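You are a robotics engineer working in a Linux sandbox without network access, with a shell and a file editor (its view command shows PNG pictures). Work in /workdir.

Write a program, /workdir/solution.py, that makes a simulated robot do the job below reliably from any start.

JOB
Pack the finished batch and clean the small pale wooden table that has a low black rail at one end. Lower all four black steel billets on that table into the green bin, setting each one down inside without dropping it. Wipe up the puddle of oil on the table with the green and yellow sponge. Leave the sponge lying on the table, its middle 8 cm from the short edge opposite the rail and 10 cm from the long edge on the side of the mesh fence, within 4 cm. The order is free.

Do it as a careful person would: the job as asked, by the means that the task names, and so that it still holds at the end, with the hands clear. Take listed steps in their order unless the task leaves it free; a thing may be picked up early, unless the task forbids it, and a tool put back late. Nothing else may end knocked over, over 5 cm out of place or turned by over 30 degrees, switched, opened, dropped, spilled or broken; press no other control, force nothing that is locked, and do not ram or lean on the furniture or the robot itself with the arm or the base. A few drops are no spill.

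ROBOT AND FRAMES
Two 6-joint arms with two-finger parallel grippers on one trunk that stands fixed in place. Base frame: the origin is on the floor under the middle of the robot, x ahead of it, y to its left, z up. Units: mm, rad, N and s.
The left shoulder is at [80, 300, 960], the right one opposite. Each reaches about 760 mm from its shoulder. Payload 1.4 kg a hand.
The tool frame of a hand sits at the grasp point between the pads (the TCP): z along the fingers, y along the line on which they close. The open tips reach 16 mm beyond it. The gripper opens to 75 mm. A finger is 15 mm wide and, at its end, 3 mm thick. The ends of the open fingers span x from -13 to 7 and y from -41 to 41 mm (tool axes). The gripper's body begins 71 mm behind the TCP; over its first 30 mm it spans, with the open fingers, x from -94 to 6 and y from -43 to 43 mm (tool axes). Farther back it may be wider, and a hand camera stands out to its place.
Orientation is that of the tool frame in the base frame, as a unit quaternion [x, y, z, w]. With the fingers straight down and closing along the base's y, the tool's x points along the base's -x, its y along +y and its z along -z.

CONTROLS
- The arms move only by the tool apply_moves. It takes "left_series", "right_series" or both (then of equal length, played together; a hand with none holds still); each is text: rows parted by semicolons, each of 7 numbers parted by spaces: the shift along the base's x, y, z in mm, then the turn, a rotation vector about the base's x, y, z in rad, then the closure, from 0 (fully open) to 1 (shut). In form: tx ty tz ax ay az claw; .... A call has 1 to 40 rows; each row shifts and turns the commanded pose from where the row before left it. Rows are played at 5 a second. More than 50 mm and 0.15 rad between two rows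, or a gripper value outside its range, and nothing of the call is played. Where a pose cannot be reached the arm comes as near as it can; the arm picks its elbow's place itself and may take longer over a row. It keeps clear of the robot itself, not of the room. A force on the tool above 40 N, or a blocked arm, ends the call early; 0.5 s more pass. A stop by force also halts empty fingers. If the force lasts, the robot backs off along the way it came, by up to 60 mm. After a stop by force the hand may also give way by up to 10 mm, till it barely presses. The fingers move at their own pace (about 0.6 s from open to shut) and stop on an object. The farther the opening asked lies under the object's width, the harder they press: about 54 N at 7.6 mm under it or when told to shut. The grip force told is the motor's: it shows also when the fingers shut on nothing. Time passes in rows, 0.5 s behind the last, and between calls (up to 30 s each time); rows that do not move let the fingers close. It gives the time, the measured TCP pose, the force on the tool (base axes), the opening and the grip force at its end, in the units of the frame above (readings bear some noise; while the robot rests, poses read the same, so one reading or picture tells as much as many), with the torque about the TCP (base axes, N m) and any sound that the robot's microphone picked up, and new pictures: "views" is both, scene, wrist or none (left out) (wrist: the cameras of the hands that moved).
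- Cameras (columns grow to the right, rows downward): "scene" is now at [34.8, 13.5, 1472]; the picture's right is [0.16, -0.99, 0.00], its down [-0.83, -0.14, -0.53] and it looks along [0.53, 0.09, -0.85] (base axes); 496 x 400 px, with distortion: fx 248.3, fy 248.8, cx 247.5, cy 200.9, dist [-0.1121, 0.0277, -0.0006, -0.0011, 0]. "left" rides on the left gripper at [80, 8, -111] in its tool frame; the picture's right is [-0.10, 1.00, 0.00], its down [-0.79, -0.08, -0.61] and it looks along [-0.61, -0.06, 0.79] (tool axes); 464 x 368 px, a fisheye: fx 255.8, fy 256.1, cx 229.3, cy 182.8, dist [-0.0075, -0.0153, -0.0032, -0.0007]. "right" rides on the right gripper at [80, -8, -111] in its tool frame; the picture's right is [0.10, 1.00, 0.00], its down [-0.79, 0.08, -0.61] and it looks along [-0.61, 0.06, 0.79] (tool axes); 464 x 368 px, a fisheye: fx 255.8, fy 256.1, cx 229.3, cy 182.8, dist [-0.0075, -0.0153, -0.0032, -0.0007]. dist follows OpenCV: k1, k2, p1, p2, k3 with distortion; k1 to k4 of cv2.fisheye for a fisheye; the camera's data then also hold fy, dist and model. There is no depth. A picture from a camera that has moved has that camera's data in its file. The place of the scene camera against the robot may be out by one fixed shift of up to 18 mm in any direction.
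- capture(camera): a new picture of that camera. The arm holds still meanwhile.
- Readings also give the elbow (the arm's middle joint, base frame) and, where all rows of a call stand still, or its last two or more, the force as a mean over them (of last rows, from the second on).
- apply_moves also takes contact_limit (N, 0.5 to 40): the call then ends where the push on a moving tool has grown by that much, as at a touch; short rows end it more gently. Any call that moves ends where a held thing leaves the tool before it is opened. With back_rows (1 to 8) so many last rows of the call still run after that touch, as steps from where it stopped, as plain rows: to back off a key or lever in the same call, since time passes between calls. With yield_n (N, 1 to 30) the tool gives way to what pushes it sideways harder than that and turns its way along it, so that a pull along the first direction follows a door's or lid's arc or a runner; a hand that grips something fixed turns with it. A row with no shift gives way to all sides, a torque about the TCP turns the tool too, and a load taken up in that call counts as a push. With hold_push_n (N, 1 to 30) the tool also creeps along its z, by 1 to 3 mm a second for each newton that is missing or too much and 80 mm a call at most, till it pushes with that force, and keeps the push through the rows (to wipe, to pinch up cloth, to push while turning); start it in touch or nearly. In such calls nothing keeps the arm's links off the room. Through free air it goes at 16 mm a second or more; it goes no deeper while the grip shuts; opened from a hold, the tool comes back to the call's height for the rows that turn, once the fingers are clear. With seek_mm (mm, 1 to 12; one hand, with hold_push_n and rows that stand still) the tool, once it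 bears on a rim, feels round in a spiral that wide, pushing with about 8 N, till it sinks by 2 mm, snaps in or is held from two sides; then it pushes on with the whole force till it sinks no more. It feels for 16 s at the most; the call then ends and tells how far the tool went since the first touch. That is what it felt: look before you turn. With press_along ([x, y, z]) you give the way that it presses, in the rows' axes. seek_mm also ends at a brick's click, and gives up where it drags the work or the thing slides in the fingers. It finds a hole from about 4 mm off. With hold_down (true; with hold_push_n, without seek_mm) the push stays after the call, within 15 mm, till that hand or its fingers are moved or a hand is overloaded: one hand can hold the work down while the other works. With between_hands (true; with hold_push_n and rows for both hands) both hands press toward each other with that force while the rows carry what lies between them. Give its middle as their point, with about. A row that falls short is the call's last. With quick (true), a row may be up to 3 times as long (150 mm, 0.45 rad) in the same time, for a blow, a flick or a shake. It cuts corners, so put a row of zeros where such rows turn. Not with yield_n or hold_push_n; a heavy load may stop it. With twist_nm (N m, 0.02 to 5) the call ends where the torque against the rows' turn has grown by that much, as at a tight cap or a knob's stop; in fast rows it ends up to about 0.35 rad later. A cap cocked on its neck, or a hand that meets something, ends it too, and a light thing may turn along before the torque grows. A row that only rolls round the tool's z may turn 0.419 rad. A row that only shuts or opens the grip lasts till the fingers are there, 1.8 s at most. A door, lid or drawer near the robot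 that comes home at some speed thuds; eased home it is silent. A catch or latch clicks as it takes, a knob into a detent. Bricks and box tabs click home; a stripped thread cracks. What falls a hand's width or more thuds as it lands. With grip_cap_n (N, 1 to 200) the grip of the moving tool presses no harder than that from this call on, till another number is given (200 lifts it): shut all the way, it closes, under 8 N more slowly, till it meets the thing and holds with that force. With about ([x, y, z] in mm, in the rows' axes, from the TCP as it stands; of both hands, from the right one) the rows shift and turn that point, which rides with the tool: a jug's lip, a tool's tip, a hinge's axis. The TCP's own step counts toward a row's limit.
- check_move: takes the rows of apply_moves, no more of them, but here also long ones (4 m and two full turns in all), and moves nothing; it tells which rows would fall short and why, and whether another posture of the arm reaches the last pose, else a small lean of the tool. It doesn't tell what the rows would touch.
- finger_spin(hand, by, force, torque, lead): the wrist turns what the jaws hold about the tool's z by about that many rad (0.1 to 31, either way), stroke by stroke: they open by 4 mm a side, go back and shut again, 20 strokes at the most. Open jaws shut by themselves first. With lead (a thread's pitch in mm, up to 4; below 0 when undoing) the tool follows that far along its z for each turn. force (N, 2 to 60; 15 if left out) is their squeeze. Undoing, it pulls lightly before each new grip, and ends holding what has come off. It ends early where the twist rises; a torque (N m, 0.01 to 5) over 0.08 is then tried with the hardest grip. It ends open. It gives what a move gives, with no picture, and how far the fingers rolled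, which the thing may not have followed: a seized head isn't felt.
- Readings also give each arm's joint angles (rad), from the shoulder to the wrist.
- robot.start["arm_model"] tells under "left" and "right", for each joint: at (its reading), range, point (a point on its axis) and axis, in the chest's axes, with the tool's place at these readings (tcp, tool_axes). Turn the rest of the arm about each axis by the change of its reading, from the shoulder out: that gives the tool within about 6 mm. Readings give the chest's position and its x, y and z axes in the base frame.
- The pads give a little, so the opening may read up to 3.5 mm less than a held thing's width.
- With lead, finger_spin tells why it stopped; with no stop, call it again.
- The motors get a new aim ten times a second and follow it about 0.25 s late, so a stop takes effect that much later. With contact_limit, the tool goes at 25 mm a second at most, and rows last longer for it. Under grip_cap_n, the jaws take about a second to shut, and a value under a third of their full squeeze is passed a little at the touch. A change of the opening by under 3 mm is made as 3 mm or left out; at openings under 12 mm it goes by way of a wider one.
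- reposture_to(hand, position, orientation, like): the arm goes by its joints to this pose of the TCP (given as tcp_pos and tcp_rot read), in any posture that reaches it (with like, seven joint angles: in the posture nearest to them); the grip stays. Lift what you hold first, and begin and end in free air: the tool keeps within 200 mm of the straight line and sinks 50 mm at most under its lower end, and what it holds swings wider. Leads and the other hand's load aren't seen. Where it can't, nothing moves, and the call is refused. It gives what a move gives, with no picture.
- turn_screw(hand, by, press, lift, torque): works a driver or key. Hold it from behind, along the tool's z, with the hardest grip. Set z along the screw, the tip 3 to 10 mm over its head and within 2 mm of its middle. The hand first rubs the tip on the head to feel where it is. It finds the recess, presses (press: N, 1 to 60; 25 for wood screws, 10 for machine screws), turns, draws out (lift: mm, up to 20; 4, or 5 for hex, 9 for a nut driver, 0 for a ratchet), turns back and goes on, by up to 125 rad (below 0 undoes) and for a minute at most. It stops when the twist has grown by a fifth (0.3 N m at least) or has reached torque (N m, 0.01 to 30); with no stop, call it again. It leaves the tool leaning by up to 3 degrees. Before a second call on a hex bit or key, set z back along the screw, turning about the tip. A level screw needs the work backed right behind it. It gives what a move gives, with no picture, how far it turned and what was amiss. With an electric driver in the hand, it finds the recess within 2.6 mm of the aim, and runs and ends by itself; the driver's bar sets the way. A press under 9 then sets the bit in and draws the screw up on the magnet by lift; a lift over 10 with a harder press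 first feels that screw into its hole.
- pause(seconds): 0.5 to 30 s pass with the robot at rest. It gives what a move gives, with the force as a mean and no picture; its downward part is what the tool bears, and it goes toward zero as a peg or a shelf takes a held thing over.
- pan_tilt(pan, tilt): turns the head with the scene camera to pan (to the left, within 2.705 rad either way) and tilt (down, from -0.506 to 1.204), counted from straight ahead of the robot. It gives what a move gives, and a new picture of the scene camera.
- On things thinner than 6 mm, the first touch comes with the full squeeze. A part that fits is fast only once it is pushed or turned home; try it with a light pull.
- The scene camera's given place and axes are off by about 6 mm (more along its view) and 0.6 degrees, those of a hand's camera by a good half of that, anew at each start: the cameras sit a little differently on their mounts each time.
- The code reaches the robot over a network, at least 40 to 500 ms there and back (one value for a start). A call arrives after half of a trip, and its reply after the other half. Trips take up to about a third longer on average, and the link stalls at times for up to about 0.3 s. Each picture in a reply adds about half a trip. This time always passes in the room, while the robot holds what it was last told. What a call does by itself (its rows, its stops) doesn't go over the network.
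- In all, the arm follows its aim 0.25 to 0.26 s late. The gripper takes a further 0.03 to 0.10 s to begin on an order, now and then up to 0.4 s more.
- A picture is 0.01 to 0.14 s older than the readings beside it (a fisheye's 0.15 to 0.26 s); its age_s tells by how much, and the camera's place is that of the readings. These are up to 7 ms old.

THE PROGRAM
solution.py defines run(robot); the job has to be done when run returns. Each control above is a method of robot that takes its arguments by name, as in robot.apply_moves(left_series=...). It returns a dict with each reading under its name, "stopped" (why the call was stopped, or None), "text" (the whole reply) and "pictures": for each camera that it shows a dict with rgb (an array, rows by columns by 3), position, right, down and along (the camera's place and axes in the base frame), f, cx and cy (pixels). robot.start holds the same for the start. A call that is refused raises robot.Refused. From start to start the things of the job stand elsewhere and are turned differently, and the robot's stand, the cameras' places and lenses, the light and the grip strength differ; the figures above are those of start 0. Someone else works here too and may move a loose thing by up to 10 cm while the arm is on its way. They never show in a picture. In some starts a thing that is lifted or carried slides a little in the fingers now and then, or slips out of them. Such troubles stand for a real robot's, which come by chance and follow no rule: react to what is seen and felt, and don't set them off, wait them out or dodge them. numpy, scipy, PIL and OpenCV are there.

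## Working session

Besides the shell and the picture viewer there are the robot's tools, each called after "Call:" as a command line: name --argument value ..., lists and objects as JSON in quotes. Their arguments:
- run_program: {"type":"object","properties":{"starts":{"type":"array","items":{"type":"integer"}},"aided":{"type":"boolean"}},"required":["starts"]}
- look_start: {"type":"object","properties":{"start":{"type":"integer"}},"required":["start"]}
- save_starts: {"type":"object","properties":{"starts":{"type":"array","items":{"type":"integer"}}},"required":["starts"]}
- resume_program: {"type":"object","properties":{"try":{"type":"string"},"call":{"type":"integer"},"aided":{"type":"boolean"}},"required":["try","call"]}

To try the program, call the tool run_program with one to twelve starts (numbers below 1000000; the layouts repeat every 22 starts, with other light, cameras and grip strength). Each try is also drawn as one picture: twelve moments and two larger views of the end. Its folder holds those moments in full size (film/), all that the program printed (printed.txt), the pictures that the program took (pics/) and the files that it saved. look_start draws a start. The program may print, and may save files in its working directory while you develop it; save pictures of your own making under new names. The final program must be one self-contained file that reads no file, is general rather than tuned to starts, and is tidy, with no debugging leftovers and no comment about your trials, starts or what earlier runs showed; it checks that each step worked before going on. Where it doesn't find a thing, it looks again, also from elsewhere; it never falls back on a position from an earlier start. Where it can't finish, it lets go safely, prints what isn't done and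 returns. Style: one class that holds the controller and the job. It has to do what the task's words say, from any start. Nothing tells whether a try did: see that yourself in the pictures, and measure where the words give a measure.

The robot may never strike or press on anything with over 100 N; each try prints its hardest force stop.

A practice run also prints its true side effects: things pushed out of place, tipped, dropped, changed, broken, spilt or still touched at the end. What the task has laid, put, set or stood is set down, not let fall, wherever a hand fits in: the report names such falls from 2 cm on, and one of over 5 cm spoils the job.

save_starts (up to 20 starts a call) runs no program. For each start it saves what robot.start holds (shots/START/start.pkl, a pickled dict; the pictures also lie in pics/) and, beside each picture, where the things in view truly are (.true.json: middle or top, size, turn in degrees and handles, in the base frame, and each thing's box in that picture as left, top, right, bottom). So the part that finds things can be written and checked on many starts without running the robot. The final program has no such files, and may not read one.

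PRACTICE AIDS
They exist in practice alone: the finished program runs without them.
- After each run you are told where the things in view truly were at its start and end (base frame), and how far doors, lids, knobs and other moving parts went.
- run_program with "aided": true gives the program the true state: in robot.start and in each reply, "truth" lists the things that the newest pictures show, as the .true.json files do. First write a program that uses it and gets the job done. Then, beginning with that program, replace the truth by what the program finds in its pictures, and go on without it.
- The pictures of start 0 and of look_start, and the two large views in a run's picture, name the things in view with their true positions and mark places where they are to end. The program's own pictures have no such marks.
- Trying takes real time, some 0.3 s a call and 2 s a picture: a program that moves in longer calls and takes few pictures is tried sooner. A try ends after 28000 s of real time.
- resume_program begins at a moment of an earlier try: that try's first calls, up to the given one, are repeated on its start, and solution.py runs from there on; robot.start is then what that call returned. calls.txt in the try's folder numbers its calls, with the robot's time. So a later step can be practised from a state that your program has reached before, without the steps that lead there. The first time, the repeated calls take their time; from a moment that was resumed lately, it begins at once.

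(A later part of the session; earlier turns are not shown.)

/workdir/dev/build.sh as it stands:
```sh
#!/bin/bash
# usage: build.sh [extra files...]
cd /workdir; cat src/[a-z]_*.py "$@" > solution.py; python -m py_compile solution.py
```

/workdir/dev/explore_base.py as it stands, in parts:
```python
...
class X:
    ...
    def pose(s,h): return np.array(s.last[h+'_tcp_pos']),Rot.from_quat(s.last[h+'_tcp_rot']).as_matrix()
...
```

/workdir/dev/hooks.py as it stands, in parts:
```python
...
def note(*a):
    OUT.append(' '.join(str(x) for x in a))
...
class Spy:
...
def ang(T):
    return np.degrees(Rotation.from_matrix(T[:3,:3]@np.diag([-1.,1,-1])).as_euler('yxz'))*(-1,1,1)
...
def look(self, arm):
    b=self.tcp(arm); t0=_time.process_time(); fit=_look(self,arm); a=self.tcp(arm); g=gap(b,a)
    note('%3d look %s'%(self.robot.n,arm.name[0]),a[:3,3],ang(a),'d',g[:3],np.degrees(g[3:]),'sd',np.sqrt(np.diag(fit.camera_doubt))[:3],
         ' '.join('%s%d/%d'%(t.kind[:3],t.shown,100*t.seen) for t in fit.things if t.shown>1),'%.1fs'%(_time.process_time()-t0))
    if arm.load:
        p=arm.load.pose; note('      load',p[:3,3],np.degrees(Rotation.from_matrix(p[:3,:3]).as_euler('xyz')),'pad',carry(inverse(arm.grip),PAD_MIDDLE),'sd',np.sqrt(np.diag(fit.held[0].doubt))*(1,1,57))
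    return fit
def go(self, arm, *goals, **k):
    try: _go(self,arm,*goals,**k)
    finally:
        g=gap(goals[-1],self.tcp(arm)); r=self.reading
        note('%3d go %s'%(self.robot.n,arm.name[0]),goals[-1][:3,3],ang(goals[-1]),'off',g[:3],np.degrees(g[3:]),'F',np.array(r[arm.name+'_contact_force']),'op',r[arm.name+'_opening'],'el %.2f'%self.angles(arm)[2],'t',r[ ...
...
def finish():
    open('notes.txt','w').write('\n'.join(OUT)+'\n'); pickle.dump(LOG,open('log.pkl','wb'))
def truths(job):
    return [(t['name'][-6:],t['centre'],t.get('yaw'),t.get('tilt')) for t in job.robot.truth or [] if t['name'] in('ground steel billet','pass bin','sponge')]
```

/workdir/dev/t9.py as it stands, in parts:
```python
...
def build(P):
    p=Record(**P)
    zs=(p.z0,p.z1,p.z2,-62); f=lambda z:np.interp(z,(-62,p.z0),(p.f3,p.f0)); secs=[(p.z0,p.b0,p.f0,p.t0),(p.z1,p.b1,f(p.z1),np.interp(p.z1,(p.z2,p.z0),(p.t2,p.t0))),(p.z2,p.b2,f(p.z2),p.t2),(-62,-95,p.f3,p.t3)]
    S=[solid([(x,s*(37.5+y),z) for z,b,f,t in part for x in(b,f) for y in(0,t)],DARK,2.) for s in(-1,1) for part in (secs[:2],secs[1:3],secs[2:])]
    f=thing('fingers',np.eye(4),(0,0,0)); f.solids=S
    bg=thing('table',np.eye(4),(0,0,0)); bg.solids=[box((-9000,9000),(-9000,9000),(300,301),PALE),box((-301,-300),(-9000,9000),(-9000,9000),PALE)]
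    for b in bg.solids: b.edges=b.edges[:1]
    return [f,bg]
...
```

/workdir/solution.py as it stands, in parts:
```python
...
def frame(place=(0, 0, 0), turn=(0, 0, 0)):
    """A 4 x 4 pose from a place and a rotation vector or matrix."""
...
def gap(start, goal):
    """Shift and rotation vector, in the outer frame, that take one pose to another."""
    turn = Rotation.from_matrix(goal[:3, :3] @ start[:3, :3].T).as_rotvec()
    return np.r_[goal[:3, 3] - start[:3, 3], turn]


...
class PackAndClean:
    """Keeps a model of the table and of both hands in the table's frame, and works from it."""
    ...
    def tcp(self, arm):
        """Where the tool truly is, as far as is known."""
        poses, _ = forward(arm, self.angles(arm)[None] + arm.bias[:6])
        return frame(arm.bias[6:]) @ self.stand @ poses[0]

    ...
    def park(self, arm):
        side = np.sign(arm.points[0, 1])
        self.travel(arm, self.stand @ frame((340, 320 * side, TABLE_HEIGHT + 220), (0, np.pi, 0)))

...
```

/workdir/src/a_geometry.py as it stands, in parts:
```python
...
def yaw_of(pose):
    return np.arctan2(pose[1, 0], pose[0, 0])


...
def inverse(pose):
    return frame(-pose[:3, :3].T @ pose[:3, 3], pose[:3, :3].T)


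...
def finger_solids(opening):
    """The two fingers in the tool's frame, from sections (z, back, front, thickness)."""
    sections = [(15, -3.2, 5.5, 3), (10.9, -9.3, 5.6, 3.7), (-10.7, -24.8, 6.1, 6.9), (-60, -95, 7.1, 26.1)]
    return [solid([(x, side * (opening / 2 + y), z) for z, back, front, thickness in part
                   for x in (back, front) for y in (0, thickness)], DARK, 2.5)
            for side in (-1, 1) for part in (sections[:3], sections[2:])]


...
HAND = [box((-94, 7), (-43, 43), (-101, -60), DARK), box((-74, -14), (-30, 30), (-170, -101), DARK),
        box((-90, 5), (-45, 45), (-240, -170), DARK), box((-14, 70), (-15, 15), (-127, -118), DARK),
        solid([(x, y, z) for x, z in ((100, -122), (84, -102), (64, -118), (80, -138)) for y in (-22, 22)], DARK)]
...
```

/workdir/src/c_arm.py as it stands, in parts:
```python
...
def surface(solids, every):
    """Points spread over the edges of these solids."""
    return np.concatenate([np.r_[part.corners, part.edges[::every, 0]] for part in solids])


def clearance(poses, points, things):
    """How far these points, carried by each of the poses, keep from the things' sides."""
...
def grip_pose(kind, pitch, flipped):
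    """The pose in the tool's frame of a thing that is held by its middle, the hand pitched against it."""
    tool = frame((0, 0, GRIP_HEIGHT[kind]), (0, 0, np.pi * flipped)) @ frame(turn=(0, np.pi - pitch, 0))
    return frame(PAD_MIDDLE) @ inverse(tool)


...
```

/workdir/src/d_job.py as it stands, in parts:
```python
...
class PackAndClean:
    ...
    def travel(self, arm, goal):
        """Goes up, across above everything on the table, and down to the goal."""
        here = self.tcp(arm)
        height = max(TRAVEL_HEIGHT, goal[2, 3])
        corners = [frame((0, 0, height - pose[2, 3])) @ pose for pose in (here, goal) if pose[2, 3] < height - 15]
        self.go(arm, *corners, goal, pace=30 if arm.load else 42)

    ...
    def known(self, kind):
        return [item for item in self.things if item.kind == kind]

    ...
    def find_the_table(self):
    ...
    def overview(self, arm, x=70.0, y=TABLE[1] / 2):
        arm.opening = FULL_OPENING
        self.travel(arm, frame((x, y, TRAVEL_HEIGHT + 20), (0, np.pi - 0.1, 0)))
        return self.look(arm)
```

```bash
cd /workdir && cat runs/006_start0/notes.txt | cut -c1-230; ls runs/006_start0
```

```text
  1 go l [340. 320. 220.] [ 0.  0. -0.] off [ 1.1 -1.4 -1.7] [0.1 0.7 0. ] F [ 4.1 -0.5  1.3] op 74.9 el 1.74 t 2.2
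  2 go r [ 340. -320.  220.] [ 0.  0. -0.] off [ 0.6  0.7 -0.6] [-0.1  0.6 -0.1] F [4.  1.4 1.2] op 74.9 el 1.74 t 4.6
[ 233.5 -173.7  713.4] [('table', array([0., 0.])), ('bin', array([288.5, 265. ])), ('sponge', array([217.2,  76.3])), ('billet', array([ 63.4, 329.4])), ('billet', array([ 73.7, 221.2])), ('billet', array([76.4, 68.6])), ('billet
  4 go l [ 70.  174.2 200. ] [ 5.7  0.  -0. ] off [-0.6  2.7  4.2] [-0.8 -0.4 -0.1] F [-2.4  4.6 -0.4] op 74.9 el 1.46 t 12.7
  5 look l [ 62.4 191.3 195. ] [ 7.9  2.1 -2.4] d [-7.  14.4 -9.1] [ 2.9 -1.8 -2.3] sd [1.3 1.4 0.9] tab119/99 bin103/99 spo31/98 bil29/99 bil21/99 bil50/99 bil31/99 1.3s
mount [  77.4    8.8 -112.3] [0.2 0.1 0.5]
  6 go l [ 60. 240. 200.] [ 5.7  0.  -0. ] off [-1.1 -1.2 -4.9] [ 1.2  0.1 -0. ] F [ 4.4 -4.3  1.6] op 74.9 el 1.64 t 16.3
  7 look l [ 58.4 237.  195. ] [ 5.6  1.2 -0.2] d [-0.5 -1.8 -0.1] [ 0.  -0.  -0.2] sd [1.1 1.1 0.8] tab120/99 bin60/97 spo29/97 bil31/99 bil23/99 bil47/99 bil27/99 0.2s
mount [  77.4    8.8 -112.3] [0.2 0.1 0.5]
[('table', array([0., 0.]), 0), ('bin', array([287.3, 265.6]), 0), ('sponge', array([216.8,  75.4]), -90), ('billet', array([ 63. , 328.6]), 0), ('billet', array([ 77.4, 144.6]), 0), ('billet', array([75.8, 68.5]), 0), ('billet', 
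  8 go l [ 65. 275.  70.] [ 8.6  0.  -0. ] off [ 2.  -3.4  6.6] [-1.3 -1.  -0. ] F [-0.6 -0.4  1.3] op 19.9 el 2.07 t 19.7
  9 look l [ 67.7 272.   77.1] [ 9.6 -1.5 -0.1] d [0.8 0.5 0.6] [-0.2  0.  -0.1] sd [0.6 0.7 0.7] tab108/98 bin19/99 spo43/98 bil42/72 bil28/99 bil36/99 bil40/99 0.4s
 10 go l [ 65. 275.  30.] [ 8.6  0.  -0. ] off [-0.3  0.8 -0.9] [ 0.1  0.4 -0.2] F [-0.8 -0.3  0.7] op 19.9 el 2.09 t 23.7
 11 look l [ 65.9 275.5  29.3] [ 8.3 -0.1 -0.1] d [ 1.3 -0.3  0.2] [-0.2 -0.1  0.1] sd [0.5 0.7 0.6] tab98/68 spo12/95 bil50/79 bil23/99 bil11/99 bil25/99 0.8s
step 0 [ 66.  275.5  26.8] [ 8.3 -0.1 -0.1] [ 0.5 -2.1  2.3]
step 1 [ 66.2 276.1  24. ] [ 8.3 -0.1  0. ] [-0.5 -1.2  1.8]
step 2 [ 66.3 275.2  21.8] [ 8.3 -0.1 -0.1] [ 0.2 -0.4  1.7]
step 3 [ 66.2 275.3  18.8] [ 8.3 -0.1 -0.1] [-0.9  0.4  2.5]
 16 look l [ 66.5 275.4  19. ] [ 8.4 -0.2 -0.1] d [0.3 0.1 0.2] [-0. -0. -0.] sd [0.5 0.7 0.5] tab93/69 spo11/99 bil46/79 bil8/99 bil7/86 bil37/99 0.8s
step 4 [ 66.6 275.3  16.8] [ 8.4 -0.2 -0.1] [ 0.2 -0.3  0.9]
step 5 [ 66.2 275.6  16.4] [ 8.3 -0.1 -0.1] [0.3 0.1 3.9]
step 6 [ 66.6 275.3  16.4] [ 8.4 -0.2 -0.1] [-2.5  0.1  5.6]
step 7 [ 66.6 275.3  16.4] [ 8.4 -0.2 -0.1] [0.  0.2 7.4]
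 21 look l [ 66.5 275.5  16.3] [ 8.3 -0.2 -0.1] d [-0.1  0.2 -0.1] [ 0.   0.1 -0. ] sd [0.5 0.7 0.5] tab91/69 spo11/99 bil45/76 bil15/99 bil6/99 bil26/99 0.9s
step 8 [ 66.2 275.8  15.7] [ 8.2 -0.1 -0.1] [-2.   1.1  9.1]
step 9 [ 66.2 275.8  15.7] [ 8.2 -0.1 -0.1] [-3.1  2.4 10.8]
step 10 [ 66.5 275.5  15.8] [ 8.3 -0.1 -0.1] [-3.4  2.3 13.4]
step 11 [ 66.5 275.5  15.2] [ 8.3 -0.1 -0.1] [-4.5  2.7 15.9]
 26 look l [ 66.6 275.5  16.1] [ 8.3 -0.2 -0.1] d [0.  0.  0.9] [-0.1  0.  -0. ] sd [0.5 0.7 0.5] tab91/69 spo11/99 bil45/78 bil7/99 bil6/99 bil36/98 0.9s
 27 go l [ 65. 275.  70.] [ 8.6  0.  -0. ] off [ -5.3   5.9 -23.8] [ 1.1  1.3 -0.1] F [ 2.2 -0.4 -2.6] op 19.9 el 2.09 t 50.6
 28 look l [ 60.  282.   44.8] [7.3 1.2 0. ] d [ 0.3  1.1 -1.4] [0.1 0.  0.2] sd [0.6 0.7 0.6] tab102/70 spo12/99 bil55/90 bil32/97 bil28/99 bil31/99 0.2s
 29 go l [ 66.8 221.3 122.2] [28.   0.  -0.2] off [ 4.  -4.6  8. ] [-1.2 -1.1 -0.2] F [1.5 0.9 1. ] op 56.0 el 2.06 t 55.5
 30 look l [ 69.8 217.2 130.2] [29.1 -0.6 -0.5] d [-0.9  0.4 -0.1] [ 0.5  0.  -0.1] sd [0.6 0.8 0.6] tab77/68 bin143/99 spo65/99 bil53/99 bil41/99 bil58/99 bil22/99 0.2s
 31 go l [ 66.9 221.5  62.2] [28.   0.  -0.2] off [ 1.4 -1.6 17.3] [ 0.  -0.4  0.1] F [ 0.2 -0.5  2.8] op 56.0 el 2.13 t 58.7
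 32 look l [ 68.5 219.2  79.1] [28.3 -0.  -0.3] d [ 0.2 -0.7 -0.4] [-0.1  0.1 -0.2] sd [0.4 0.6 0.5] tab89/66 bin93/97 spo50/99 bil70/91 bil49/90 bil61/99 bil19/99 0.2s
 33 go l [ 67.  221.6  62.2] [28.   0.  -0.1] off [ 1.6 -2.4 16.9] [-0.  -0.3 -0.2] F [-0.2  0.3  1.9] op 56.0 el 2.13 t 60.9
 34 go l [ 67.  221.6  62.2] [28.   0.  -0.1] off [ 1.6 -2.4 16.9] [-0.  -0.3 -0.2] F [ 0.3 -0.5  1.6] op 56.0 el 2.13 t 62.3
 35 go l [ 67.  221.6  62.2] [28.   0.  -0.1] off [ 1.5 -2.3 16.1] [-0.  -0.3 -0.2] F [0.2 0.5 1.5] op 56.0 el 2.13 t 63.7
 36 go l [ 67.  221.6  22.2] [28.   0.  -0.1] off [ 0.9 -1.6 55.3] [ 0.1 -0.2 -0.2] F [1. 0. 2.] op 56.0 el 2.13 t 65.3
 37 look l [ 68.3 219.9  77.4] [28.2  0.  -0.3] d [ 0.3 -0.2 -0.1] [-0.1  0.  -0. ] sd [0.4 0.6 0.5] tab90/65 bin91/99 spo49/99 bil70/98 bil49/96 bil52/98 bil19/99 0.2s
 38 go l [ 67.  221.6  22.2] [28.   0.  -0.1] off [ 1.3 -1.8 55.2] [ 0.  -0.2 -0.2] F [0.9 1.1 2.4] op 56.0 el 2.13 t 67.8
 39 go l [ 67.  221.6  22.2] [28.   0.  -0.1] off [ 1.6 -2.2 55.3] [-0.1 -0.2 -0.2] F [ 0.  -0.1  1.9] op 56.0 el 2.13 t 69.5
 40 go l [ 67.  221.6  22.2] [28.   0.  -0.1] off [ 1.8 -1.9 55.4] [-0.  -0.3 -0.1] F [0.5 1.1 1.9] op 56.0 el 2.13 t 71.1
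open 0.0 37.5
 42 look l [ 68.  220.4  76.5] [28.2  0.2 -0.3] d [-0.1  0.9 -0.4] [0.1 0.1 0.1] sd [0.4 0.6 0.5] tab96/68 bin58/99 spo76/99 bil49/92 bil45/97 bil19/99 bil63/59 0.2s
      load [ 76.  220.6  -3. ] [ 0.1 -4.4 -0. ] pad [ 2.8 -0.1 74.3] sd [1.  0.9 1.3]
up 0 [ 66.7 223.3  76.5] [27.8  0.8 -0.3] [-0.5  0.2 -0.8]
up 1 [ 65.2 225.2  77.9] [27.4  1.2 -0.3] [-0.3 -0.4 -3. ]
up 2 [ 64.8 225.6  83.2] [27.4  1.2 -0.3] [ 0.5  0.4 -2.2]
up 3 [ 65.1 225.3  88.4] [27.4  1.2 -0.3] [ 1.1 -0.4 -2. ]
up 4 [ 65.3 225.1  92.5] [27.4  1.3 -0.3] [ 1.1  0.1 -2.1]
up 5 [ 64.7 224.6  97.6] [27.4  1.2 -0.4] [-0.2  0.8 -2. ]
 49 look l [ 64.5 225.2  97.5] [27.4  1.1 -0.4] d [-0.2  0.5 -0.1] [-0.1  0.   0. ] sd [0.4 0.7 0.5] tab101/71 bin80/99 spo75/99 bil43/98 bil61/99 bil25/99 bil71/45 1.4s
      load [ 71.4 226.7  17.9] [ 1.  -3.6 -0.2] pad [ 2.8 -0.1 74.3] sd [0.8 0.8 0.9]
[('billet', [319.0, -117.0, 736.0], 90.0, 0), ('ss bin', [530.0, 80.0, 782.0], 90.0, 0), ('billet', [321.0, -41.0, 736.0], 90.0, 0), ('billet', [316.0, 36.0, 736.0], 90.0, 0), ('billet', [306.0, 143.0, 736.0], 90.0, 0), ('sponge',
 50 go l [ 70.2 221.5 229.9] [23.8  0.1 -0.4] off [ 1.9 -2.  -1.2] [-0.  -0.2  0.4] F [-0.7  0.1 -2.4] op 0.0 el 1.71 t 88.5
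 51 look l [ 69.6 218.3 229.7] [24.2  0.1 -0.1] d [-2.5 -1.2  0.9] [ 0.1 -0.2 -0.2] sd [0.9 1.  0.9] tab81/73 bin108/98 spo66/99 bil18/99 bil46/99 bil19/99 bil63/7 1.0s
      load [ 71.9 218.5 149.8] [ 0.  -0.4  0.2] pad [ 2.8 -0.1 74.3] sd [3.  2.8 4.1]
[('billet', [319.0, -117.0, 736.0], 90.0, 0), ('ss bin', [530.0, 80.0, 782.0], 90.0, 0), ('billet', [321.0, -41.0, 736.0], 90.0, 0), ('billet', [316.0, 36.0, 736.0], 90.0, 0), ('billet', [306.0, 143.0, 736.0], 90.0, 0), ('sponge',
 52 go l [ 70.2 221.5 119.9] [23.8  0.1 -0.4] off [ 2.1 -2.6 12.3] [-1. -1. -0.] F [-0.6 -0.7  2.5] op 0.0 el 2.00 t 93.9
 53 look l [ 72.7 219.7 131.9] [24.7 -0.9 -0.3] d [ 0.4  0.8 -0.4] [0. 0. 0.] sd [0.6 0.8 0.6] tab93/74 bin75/99 spo75/99 bil38/99 bil58/99 bil27/99 bil65/18 1.2s
      load [ 75.9 218.5  52. ] [-0.9 -1.  -0.1] pad [ 2.8 -0.1 74.3] sd [2.6 2.7 4. ]
 54 go l [ 70.2 221.5 119.9] [23.8  0.1 -0.4] off [-1.5  1.  -1.1] [ 0.   0.4 -0.1] F [-0.7 -0.6  1. ] op 0.0 el 2.01 t 97.5
 55 go l [ 70.2 221.5 119.9] [23.8  0.1 -0.4] off [-1.6  0.9 -2.6] [ 0.3  0.4 -0.2] F [-1.8  2.5  0.1] op 0.0 el 2.01 t 98.9
 56 go l [ 70.2 221.5 119.9] [23.8  0.1 -0.4] off [-1.2  0.9 -1.9] [ 0.3  0.2 -0.1] F [-1.4  2.5 -0.2] op 0.0 el 2.01 t 100.3
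 57 go l [ 70.2 221.5  89.9] [23.8  0.1 -0.4] off [ 3.2 -3.2  5.4] [-0.5 -0.4  0.1] F [-0.4 -1.1  1.9] op 0.0 el 2.04 t 102.7
 58 look l [ 74.  217.7  95.4] [24.2 -0.6 -0.3] d [ 0.6 -0.6  0.2] [-0.1 -0.  -0. ] sd [0.5 0.8 0.5] tab97/69 bin68/99 spo78/99 bil38/98 bil63/99 bil29/99 bil70/17 0.8s
      load [ 76.5 217.   15.6] [-0.6 -0.4 -0. ] pad [ 2.8 -0.1 74.3] sd [2.9 3.  2.4]
down 0 [ 76.1 217.4  13. ] [24.2 -0.5 -0.3] [-0.9 -0.6  2.3]
down 1 [ 76.3 217.1  10.4] [24.2 -0.5 -0.3] [-0.1 -0.9  1.6]
down 2 [ 75.9 217.6   7.5] [24.2 -0.5 -0.3] [ 0.2 -0.5  1.9]
down 3 [ 76.3 217.3   3.9] [24.3 -0.6 -0.4] [ 0.4 -0.8  1. ]
down 4 [ 76.2 217.5   2.3] [24.3 -0.6 -0.4] [-0.1  0.8  2.1]
down 5 [ 77.  216.4   0.6] [24.4 -0.8 -0.4] [-0.7 -0.6  2. ]
 65 look l [ 74.4 217.9  80.4] [24.3 -0.7 -0.3] d [ 0.1  0.4 -0.1] [0.  0.1 0.1] sd [0.5 0.7 0.5] tab94/68 bin61/96 spo78/98 bil39/98 bil65/98 bil30/99 bil64/8 0.9s
      load [ 77.  216.9   0.5] [-0.8 -0.6 -0. ] pad [ 2.8 -0.1 74.3] sd [2.7 3.8 5.1]
down 6 [ 76.7 217.2  -2.9] [24.3 -0.7 -0.3] [ 0.6 -0.3  1.4]
down 7 [ 77.  216.9  -5.1] [24.3 -0.7 -0.3] [-0.4 -0.7  0.9]
down 8 [ 76.4 217.6  -8.4] [24.2 -0.6 -0.3] [ 0.1 -0.4  1.4]
down 9 [ 77.4 216.4 -10.6] [24.3 -0.7 -0.3] [-0.3 -0.3  1.5]
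down 10 [ 77.7 217.3 -12.2] [24.3 -0.7 -0.2] [-0.3 -0.7  2.5]
down 11 [ 76.7 217.3 -15.4] [24.3 -0.7 -0.3] [0.3 0.  2.1]
 72 look l [ 74.5 218.2  64.6] [24.3 -0.6 -0.2] d [ 0.4 -0.1  0.1] [ 0.1 -0.   0.1] sd [0.4 0.7 0.6] tab92/64 bin54/99 spo79/99 bil43/91 bil46/99 bil29/96 bil46/47 1.2s
      load [ 77.1 217.4 -15.3] [-0.7 -0.6  0. ] pad [ 2.8 -0.1 74.3] sd [1.9 1.  2.4]
opened [ 74.5 218.5  63.8]
 74 look l [ 74.3 218.6  63.4] [24.1 -0.7 -0.1] d [-0.3  0.1 -0.4] [-0.1  0.1 -0.1] sd [0.4 0.6 0.5] tab94/62 bin80/99 spo48/98 bil44/98 bil46/99 bil26/85 bil72/83 0.2s
 75 go l [106.3 493.8 226.6] [0. 0. 0.] off [-1.3  2.  -2.6] [ 0.6  0.2 -0. ] F [-3.6 -1.  -1.7] op 45.8 el 1.71 t 134.6
calls.txt
film
film.png
log.pkl
notes.txt
pics
printed.txt
solution.py
v003.jpg
v005.jpg
v007.jpg
v009.jpg
v011.jpg
v016.jpg
v021.jpg
v026.jpg
v028.jpg
v030.jpg
v032.jpg
v037.jpg
v042.jpg
v049.jpg
v051.jpg
v053.jpg
v058.jpg
v065.jpg
v072.jpg
v074.jpg
```

```bash
cd /workdir && python - <<'EOF'
import pickle
L=pickle.load(open('runs/006_start0/log.pkl','rb'))
for i in (31,33,36):
    print(L[i][1]); print(L[i][2]['text'][:1500]); print()
EOF
```

```text
{'left_series': '-0.0940 0.1416 -2.5947 0.0004 0.0007 0.0002 0.2533;-0.2679 0.4036 -7.3898 0.0012 0.0021 0.0007 0.2533;-0.4017 0.6052 -11.0617 0.0018 0.0032 0.0010 0.2533;-0.4752 0.7160 -13.0513 0.0021 0.0038 0.0012 0.2533;-0.4768 0.7184 -13.0544 0.0021 0.0038 0.0012 0.2533;-0.4056 0.6111 -11.0691 0.0018 0.0032 0.0010 0.2533;-0.2718 0.4094 -7.3971 0.0012 0.0021 0.0007 0.2533;-0.0956 0.1440 -2.5977 0.0004 0.0007 0.0002 0.2533;0.0000 0.0000 0.0000 0.0000 0.0000 0.0000 0.2533'}
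time: 58.7
left_tcp_pos: [308.5, 30.2, 800.3]
left_tcp_rot: [-0.02, 0.973, -0.024, 0.23]
left_contact_force: [0.2, -0.5, 2.8]
left_ft_torque: [0.04, 0.02, -0.04]
left_opening: 56.0
left_grasp_force: 0.1
left_joint angles: [0.885, 0.398, 0.0, 2.128, 0.279, 1.899, 0.871]
left_elbow: [137.1, 204.9, 1203.0]
left hand out of reach, approached as far as the arm can: row 6 (row 6: the arm would meet the robot's body; short by 7.0 mm and 0.0 rad)
right_tcp_pos: [339.8, -320.0, 939.8]
right_tcp_rot: [0.002, 1.0, -0.001, -0.004]
right_contact_force: [2.7, -0.2, 0.9]
right_ft_torque: [-0.02, 0.02, -0.06]
right_opening: 74.9
right_grasp_force: 0.0
right_joint angles: [-0.059, 0.218, 0.0, 1.744, 1.189, 1.573, -0.056]
right_elbow: [136.9, -304.7, 1218.0]
left joints allow a turn about the tool's z of: [3.142, -1.047]
chest position: [-0.0, -0.0, 960.0]
chest axes: [[1.0, 0.0, 0.0], [0.0, 1.0, 0.0], [0.0, 0.0, 1.0]]
head pan, tilt: [0.0, 1.002]

{'left_series': '-0.2157 0.3224 -2.4777 0.0001 0.0008 0.0006 0.2533;-0.5210 0.7786 -5.9821 0.0002 0.0018 0.0014 0.2533;-0.5212 0.7791 -5.9826 0.0002 0.0018 0.0014 0.2533;-0.2160 0.3228 -2.4782 0.0001 0.0008 0.0006 0.2533;0.0000 0.0000 0.0000 0.0000 0.0000 0.0000 0.2533'}
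time: 60.9
left_tcp_pos: [308.4, 30.3, 800.2]
left_tcp_rot: [-0.02, 0.973, -0.024, 0.23]
left_contact_force: [-0.2, 0.3, 1.9]
left_ft_torque: [0.05, 0.05, -0.03]
left_opening: 56.0
left_grasp_force: 0.1
left_joint angles: [0.885, 0.398, 0.0, 2.128, 0.279, 1.899, 0.871]
left_elbow: [137.1, 204.9, 1203.0]
left hand out of reach, approached as far as the arm can: row 2 (row 2: the arm would meet the robot's body; short by 6.0 mm and 0.0 rad)
right_tcp_pos: [339.8, -320.0, 939.8]
right_tcp_rot: [0.002, 1.0, -0.001, -0.004]
right_contact_force: [2.6, 0.9, 0.2]
right_ft_torque: [-0.04, 0.05, -0.02]
right_opening: 74.9
right_grasp_force: 0.1
right_joint angles: [-0.059, 0.218, 0.0, 1.744, 1.189, 1.573, -0.056]
right_elbow: [136.9, -304.7, 1218.0]
left joints allow a turn about the tool's z of: [3.142, -1.047]
chest position: [-0.0, -0.0, 960.0]
chest axes: [[1.0, 0.0, 0.0], [0.0, 1.0, 0.0], [0.0, 0.0, 1.0]]
head pan, tilt: [0.0, 1.002]

{'left_series': '-0.0209 0.0324 -0.9589 0.0000 0.0001 0.0001 0.2533;-0.0614 0.0950 -2.8113 0.0000 0.0003 0.0002 0.2533;-0.0978 0.1514 -4.4724 0.0000 0.0004 0.0003 0.2533;-0.1277 0.1976 -5.8289 0.0001 0.0005 0.0004 0.2533;-0.1491 0.2307 -6.7884 0.0001 0.0006 0.0005 0.2533;-0.1606 0.2483 -7.2853 0.0001 0.0007 0.0005 0.2533;-0.1611 0.2491 -7.2858 0.0001 0.0007 0.0005 0.2533;-0.1507 0.2328 -6.7897 0.0001 0.0006 0.0005 0.2533;-0.1298 0.2005 -5.8307 0.0001 0.0005 0.0004 0.2533;-0.0999 0.1542 -4.4741 0.0000 0.0004 0.0003 0.2533;-0.0629 0.0971 -2.8126 0.0000 0.0003 0.0002 0.2533;-0.0215 0.0331 -0.9593 0.0000 0.0001 0.0001 0.2533;0.0000 0.0000 0.0000 0.0000 0.0000 0.0000 0.2533'}
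time: 65.3
left_tcp_pos: [308.3, 30.7, 798.5]
left_tcp_rot: [-0.02, 0.973, -0.023, 0.23]
left_contact_force: [1.0, 0.0, 2.0]
left_ft_torque: [0.05, 0.06, 0.03]
left_opening: 56.0
left_grasp_force: 0.1
left_joint angles: [0.885, 0.401, 0.0, 2.131, 0.276, 1.899, 0.871]
left_elbow: [138.1, 205.0, 1203.1]
left hand out of reach, approached as far as the arm can: row 3 (row 3: the arm would meet the robot's body; short by 5.0 mm and 0.0 rad)
right_tcp_pos: [339.8, -320.0, 939.9]
right_tcp_rot: [0.002, 1.0, -0.001, -0.004]
right_contact_force: [1.5, 0.1, -0.3]
right_ft_torque: [-0.06, 0.06, -0.02]
right_opening: 74.9
right_grasp_force: 0.0
right_joint angles: [-0.061, 0.218, 0.0, 1.745, 1.189, 1.573, -0.058]
right_elbow: [136.9, -304.7, 1218.0]
left joints allow a turn about the tool's z of: [3.142, -1.047]
chest position: [-0.0, -0.0, 960.0]
chest axes: [[1.0, 0.0, 0.0], [0.0, 1.0, 0.0], [0.0, 0.0, 1.0]]
head pan, tilt: [0.0, 1.002]
```

```bash
cd /workdir
cat > dev/e2.py <<'EOF'
def run(robot):
    j=PackAndClean(Spy(robot))
    try:
        for a in j.arms: j.park(a)
        for a,ys in ((j.arms[0],(143,90,36,-41,-117)),(j.arms[1],(36,-41,-117))):
          for y in ys:
            res=[]
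            for p in (8,16,24,32,40):
                T0=frame((400,y,22),(0,np.pi-np.radians(p),0)); d=gap(j.tcp(a),T0)
                rows=' '.join('%.4f'%v for v in (*d,0))+';-5 0 0 0 0 0 0'*39
                r=j.robot.check_move(**{a.name+'_series':rows})
                if y==36 and p==24: note(r)
                import re
                m=re.search(r'row (\d+)',r['text']); res.append(400-5*(int(m.group(1))-1) if m else None)
            note(a.name,y,res)
    finally: finish()
EOF
dev/build.sh dev/hooks.py dev/e2.py
```

```text
(no output)
```

Call:
run_program --starts '[0]' --aided true

```text
start 0: the program ran to its end; ended at 24 s after 42 calls; force stops 0; side effects: sponge was laid on the spill, not wiped over it; picture: runs/007_start0/film.png
truly, at the start (base frame, mm): ground steel billet middle [319.0, -117.0, 736.0], turned 90.0 degrees; pass bin middle [530.0, 80.0, 782.0], turned 90.0 degrees; ground steel billet middle [321.0, -41.0, 736.0], turned 90.0 degrees; ground steel billet middle [316.0, 36.0, 736.0], turned 90.0 degrees; ground steel billet middle [306.0, 143.0, 736.0], turned 90.0 degrees; sponge middle [460.0, -110.0, 736.0]; billet table top [455.0, -12.0, 720.0], turned 90.0 degrees; short T-handle hex key middle [631.0, -458.0, 902.0], turned 125.0 degrees; bent T-handle hex key middle [687.0, -460.0, 872.0], turned 110.0 degrees; crumpled white rag middle [608.0, -525.0, 1040.0], its own corners [[645.0, -573.0, 1012.0], [654.0, -511.0, 1016.0], [584.0, -498.0, 1012.0], [573.0, -541.0, 1018.0]], 43% lying open; spare clamp jaw middle [581.0, -472.0, 1141.0], turned 88.0 degrees; long T-handle hex key middle [759.0, -453.0, 827.0], turned 102.0 degrees; spare clamp jaw middle [611.0, -515.0, 1156.0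], turned 98.0 degrees
truly, at the end (base frame, mm): ground steel billet middle [319.0, -117.0, 736.0], turned 90.0 degrees; pass bin middle [530.0, 80.0, 782.0], turned 90.0 degrees; ground steel billet middle [321.0, -41.0, 736.0], turned 90.0 degrees; ground steel billet middle [316.0, 36.0, 736.0], turned 90.0 degrees; ground steel billet middle [306.0, 143.0, 736.0], turned 90.0 degrees; sponge middle [460.0, -110.0, 736.0]; billet table top [455.0, -12.0, 720.0], turned 90.0 degrees; short T-handle hex key middle [631.0, -458.0, 902.0], turned 125.0 degrees; spare clamp jaw middle [581.0, -472.0, 1141.0], turned 88.0 degrees; crumpled white rag middle [608.0, -525.0, 1040.0], its own corners [[645.0, -573.0, 1012.0], [654.0, -511.0, 1016.0], [584.0, -498.0, 1012.0], [573.0, -541.0, 1018.0]], 43% lying open; bent T-handle hex key middle [687.0, -460.0, 872.0], turned 110.0 degrees; spare clamp jaw middle [611.0, -515.0, 1156.0], turned 98.0 degrees
```

```bash
cd /workdir && cat $(ls -d runs/* | tail -1)/notes.txt | cut -c1-1200
```

```text
  1 go l [340. 320. 220.] [ 0.  0. -0.] off [ 1.1 -1.4 -1.7] [0.1 0.7 0. ] F [ 4.1 -0.5  1.3] op 74.9 el 1.74 t 2.2
  2 go r [ 340. -320.  220.] [ 0.  0. -0.] off [ 0.6  0.7 -0.6] [-0.1  0.6 -0.1] F [4.  1.4 1.2] op 74.9 el 1.74 t 4.6
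left 143 [280, 295, 305, 310, 310]
left 90 [280, 295, 305, 310, 310]
{'stopped': None, 'text': "left hand would fall short: row 20, 21, 22, 23, 24, 25, 26, 27, 28, 29, 30, 31, 32, 33, 34, 35, 36, 37, 38, 39, 40 (row 20: the arm would meet the robot's body; short by 4.0 mm and 0.0 rad; no clear posture reaches the last pose from here)", 'left hand would fall short': "row 20, 21, 22, 23, 24, 25, 26, 27, 28, 29, 30, 31, 32, 33, 34, 35, 36, 37, 38, 39, 40 (row 20: the arm would meet the robot's body; short by 4.0 mm and 0.0 rad; no clear posture reaches the last pose from here)", 'truth': [{'name': 'ground steel billet', 'centre': [319.0, -117.0, 736.0], 'size': [33.0, 99.0, 33.0], 'yaw': 90.0, 'tilt': 0, 'foot_top_z': [720.0, 753.0]}, {'name': 'pass bin', 'centre': [530.0, 80.0, 782.0], 'size': [150.0, 235.0, 125.0], 'yaw': 90.0, 'tilt': 0, 'foot_top_z': [720.0, 845.0], 'handles': [[644.0, 80.0, 785.0]]}, {'name': 'ground steel billet', 'centre': [321.0, -41.0, 736.0], 'size': [33.0, 99.0, 33.0], 'yaw': 90.0, 'tilt': 0, 'foot_top_z': [720.0, 753.0]}, {'name': 'ground steel billet', 'centre': [316.0, 36.0, 736.0], 'size': [33.0, 99.0, 33.0], 'yaw': 90.0, 'tilt': 0, 'foot_top_z': [720.0, 753.0]}, {'name': 'ground steel billet', 'centre': [306.0, 143.0, 7
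left 36 [280, 295, 305, 310, 310]
left -41 [280, 295, 305, 310, 310]
left -117 [400, 295, 305, 310, 310]
{'stopped': None, 'text': "right hand would fall short: row 20, 21, 22, 23, 24, 25, 26, 27, 28, 29, 30, 31, 32, 33, 34, 35, 36, 37, 38, 39, 40 (row 20: the arm would meet the robot's body; short by 4.0 mm and 0.0 rad; no clear posture reaches the last pose from here)", 'right hand would fall short': "row 20, 21, 22, 23, 24, 25, 26, 27, 28, 29, 30, 31, 32, 33, 34, 35, 36, 37, 38, 39, 40 (row 20: the arm would meet the robot's body; short by 4.0 mm and 0.0 rad; no clear posture reaches the last pose from here)", 'truth': [{'name': 'ground steel billet', 'centre': [319.0, -117.0, 736.0], 'size': [33.0, 99.0, 33.0], 'yaw': 90.0, 'tilt': 0, 'foot_top_z': [720.0, 753.0]}, {'name': 'pass bin', 'centre': [530.0, 80.0, 782.0], 'size': [150.0, 235.0, 125.0], 'yaw': 90.0, 'tilt': 0, 'foot_top_z': [720.0, 845.0], 'handles': [[644.0, 80.0, 785.0]]}, {'name': 'ground steel billet', 'centre': [321.0, -41.0, 736.0], 'size': [33.0, 99.0, 33.0], 'yaw': 90.0, 'tilt': 0, 'foot_top_z': [720.0, 753.0]}, {'name': 'ground steel billet', 'centre': [316.0, 36.0, 736.0], 'size': [33.0, 99.0, 33.0], 'yaw': 90.0, 'tilt': 0, 'foot_top_z': [720.0, 753.0]}, {'name': 'ground steel billet', 'centre': [306.0, 143.0,
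right 36 [280, 290, 305, 310, 310]
right -41 [280, 295, 305, 310, 310]
right -117 [280, 290, 305, 310, 310]
```

```bash
cd /workdir
cat >> dev/hooks.py <<'EOF'
def parts(j,a,things=None):
    T=j.tcp(a)[None]; th=things or j.known('bin'); op=j.reading[a.name+'_opening']; F=finger_solids(op)
    out=[('tip',[F[0],F[2]]),('fbase',[F[1],F[3]])]+list(zip(('body','motor','wrist','stalk','cam'),[[h] for h in HAND]))
    b=j.known('bin')[0]; L=inverse(b.pose)@T[0]
    return 'inbin %s %s '%(L[:3,3],ang(L))+' '.join('%s %.1f'%(n,clearance(T,surface(s,1),th)[0]) for n,s in out)+' | bin %s %.1f'%(b.pose[:2,3],np.degrees(yaw_of(b.pose)))
EOF
cat > dev/e3.py <<'EOF'
def run(robot):
    j=PackAndClean(Spy(robot))
    try:
        for a in j.arms: j.park(a)
        j.find_the_table(); a=j.arms[0]; j.overview(a); j.overview(a,120,200)
        B=lambda: j.known('bin')[0]
        def T(x,y,z,p,r): return B().pose@frame((x,y,z+21.5),(np.radians(r),0,0))@frame((0,0,-16.5))@inverse(grip_pose('billet',np.radians(p),0))
        def probe(x,y,p,r,push,z=0):
            note('PROBE',x,y,p,r,push)
            a.opening=44; j.travel(a,T(x,y,140,p,r)); j.look(a); j.go(a,T(x,y,50,p,r),pace=15); j.look(a); j.go(a,T(x,y,z,p,r),pace=10); j.look(a); note('  at   ',parts(j,a))
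            for k in range(2):
                j.go(a,frame(np.array(push)/2)@j.tcp(a),pace=4); B().doubt=np.diag([6,6,.06])**2; j.look(a); note('  push ',parts(j,a),np.array(j.reading['left_contact_force']),[t for t in truths(j) if t[0]=='ss bin'])
            j.go(a,T(x,y,max(z,10),p,r),pace=8); j.go(a,T(x,y,140,p,r))
        probe(-51,-10,10,0,(0,-30,0))
        probe(-51,10,12,0,(0,30,0))
        probe(-45,0,22,0,(0,0,-24),8)
        probe(50,-15,30,-12,(0,-36,0))
        probe(50,15,32,12,(0,36,0))
        probe(50,0,30,0,(-30,0,0))
        j.park(a)
    finally: finish()
EOF
dev/build.sh dev/hooks.py dev/e3.py
```

```text
(no output)
```

Call:
run_program --starts '[0]' --aided true

```text
start 0: the program ran to its end; ended at 164 s after 80 calls; force stops 0; side effects: sponge was laid on the spill, not wiped over it; picture: runs/008_start0/film.png
truly, at the start (base frame, mm): ground steel billet middle [319.0, -117.0, 736.0], turned 90.0 degrees; pass bin middle [530.0, 80.0, 782.0], turned 90.0 degrees; ground steel billet middle [321.0, -41.0, 736.0], turned 90.0 degrees; ground steel billet middle [316.0, 36.0, 736.0], turned 90.0 degrees; ground steel billet middle [306.0, 143.0, 736.0], turned 90.0 degrees; sponge middle [460.0, -110.0, 736.0]; billet table top [455.0, -12.0, 720.0], turned 90.0 degrees; short T-handle hex key middle [631.0, -458.0, 902.0], turned 125.0 degrees; bent T-handle hex key middle [687.0, -460.0, 872.0], turned 110.0 degrees; crumpled white rag middle [608.0, -525.0, 1040.0], its own corners [[645.0, -573.0, 1012.0], [654.0, -511.0, 1016.0], [584.0, -498.0, 1012.0], [573.0, -541.0, 1018.0]], 43% lying open; spare clamp jaw middle [581.0, -472.0, 1141.0], turned 88.0 degrees; long T-handle hex key middle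 [759.0, -453.0, 827.0], turned 102.0 degrees; spare clamp jaw middle [611.0, -515.0, 1156.0], turned 98.0 degrees
truly, at the end (base frame, mm): ground steel billet middle [319.0, -117.0, 736.0], turned 90.0 degrees; pass bin middle [515.0, 88.0, 782.0], turned 93.0 degrees; ground steel billet middle [321.0, -41.0, 736.0], turned 90.0 degrees; ground steel billet middle [316.0, 36.0, 736.0], turned 90.0 degrees; ground steel billet middle [306.0, 143.0, 736.0], turned 90.0 degrees; sponge middle [460.0, -110.0, 736.0]; billet table top [455.0, -12.0, 720.0], turned 90.0 degrees; short T-handle hex key middle [631.0, -458.0, 902.0], turned 125.0 degrees; spare clamp jaw middle [581.0, -472.0, 1141.0], turned 88.0 degrees; crumpled white rag middle [608.0, -525.0, 1040.0], its own corners [[645.0, -573.0, 1012.0], [654.0, -511.0, 1016.0], [584.0, -498.0, 1012.0], [573.0, -541.0, 1018.0]], 43% lying open; bent T-handle hex key middle [687.0, -460.0, 872.0], turned 110.0 degrees; spare clamp jaw middle [611.0, -515.0, 1156.0], turned 98.0 degrees; spare clamp jaw middle [592.0, -560.0, 1152.0], turned 125.0 degrees
```

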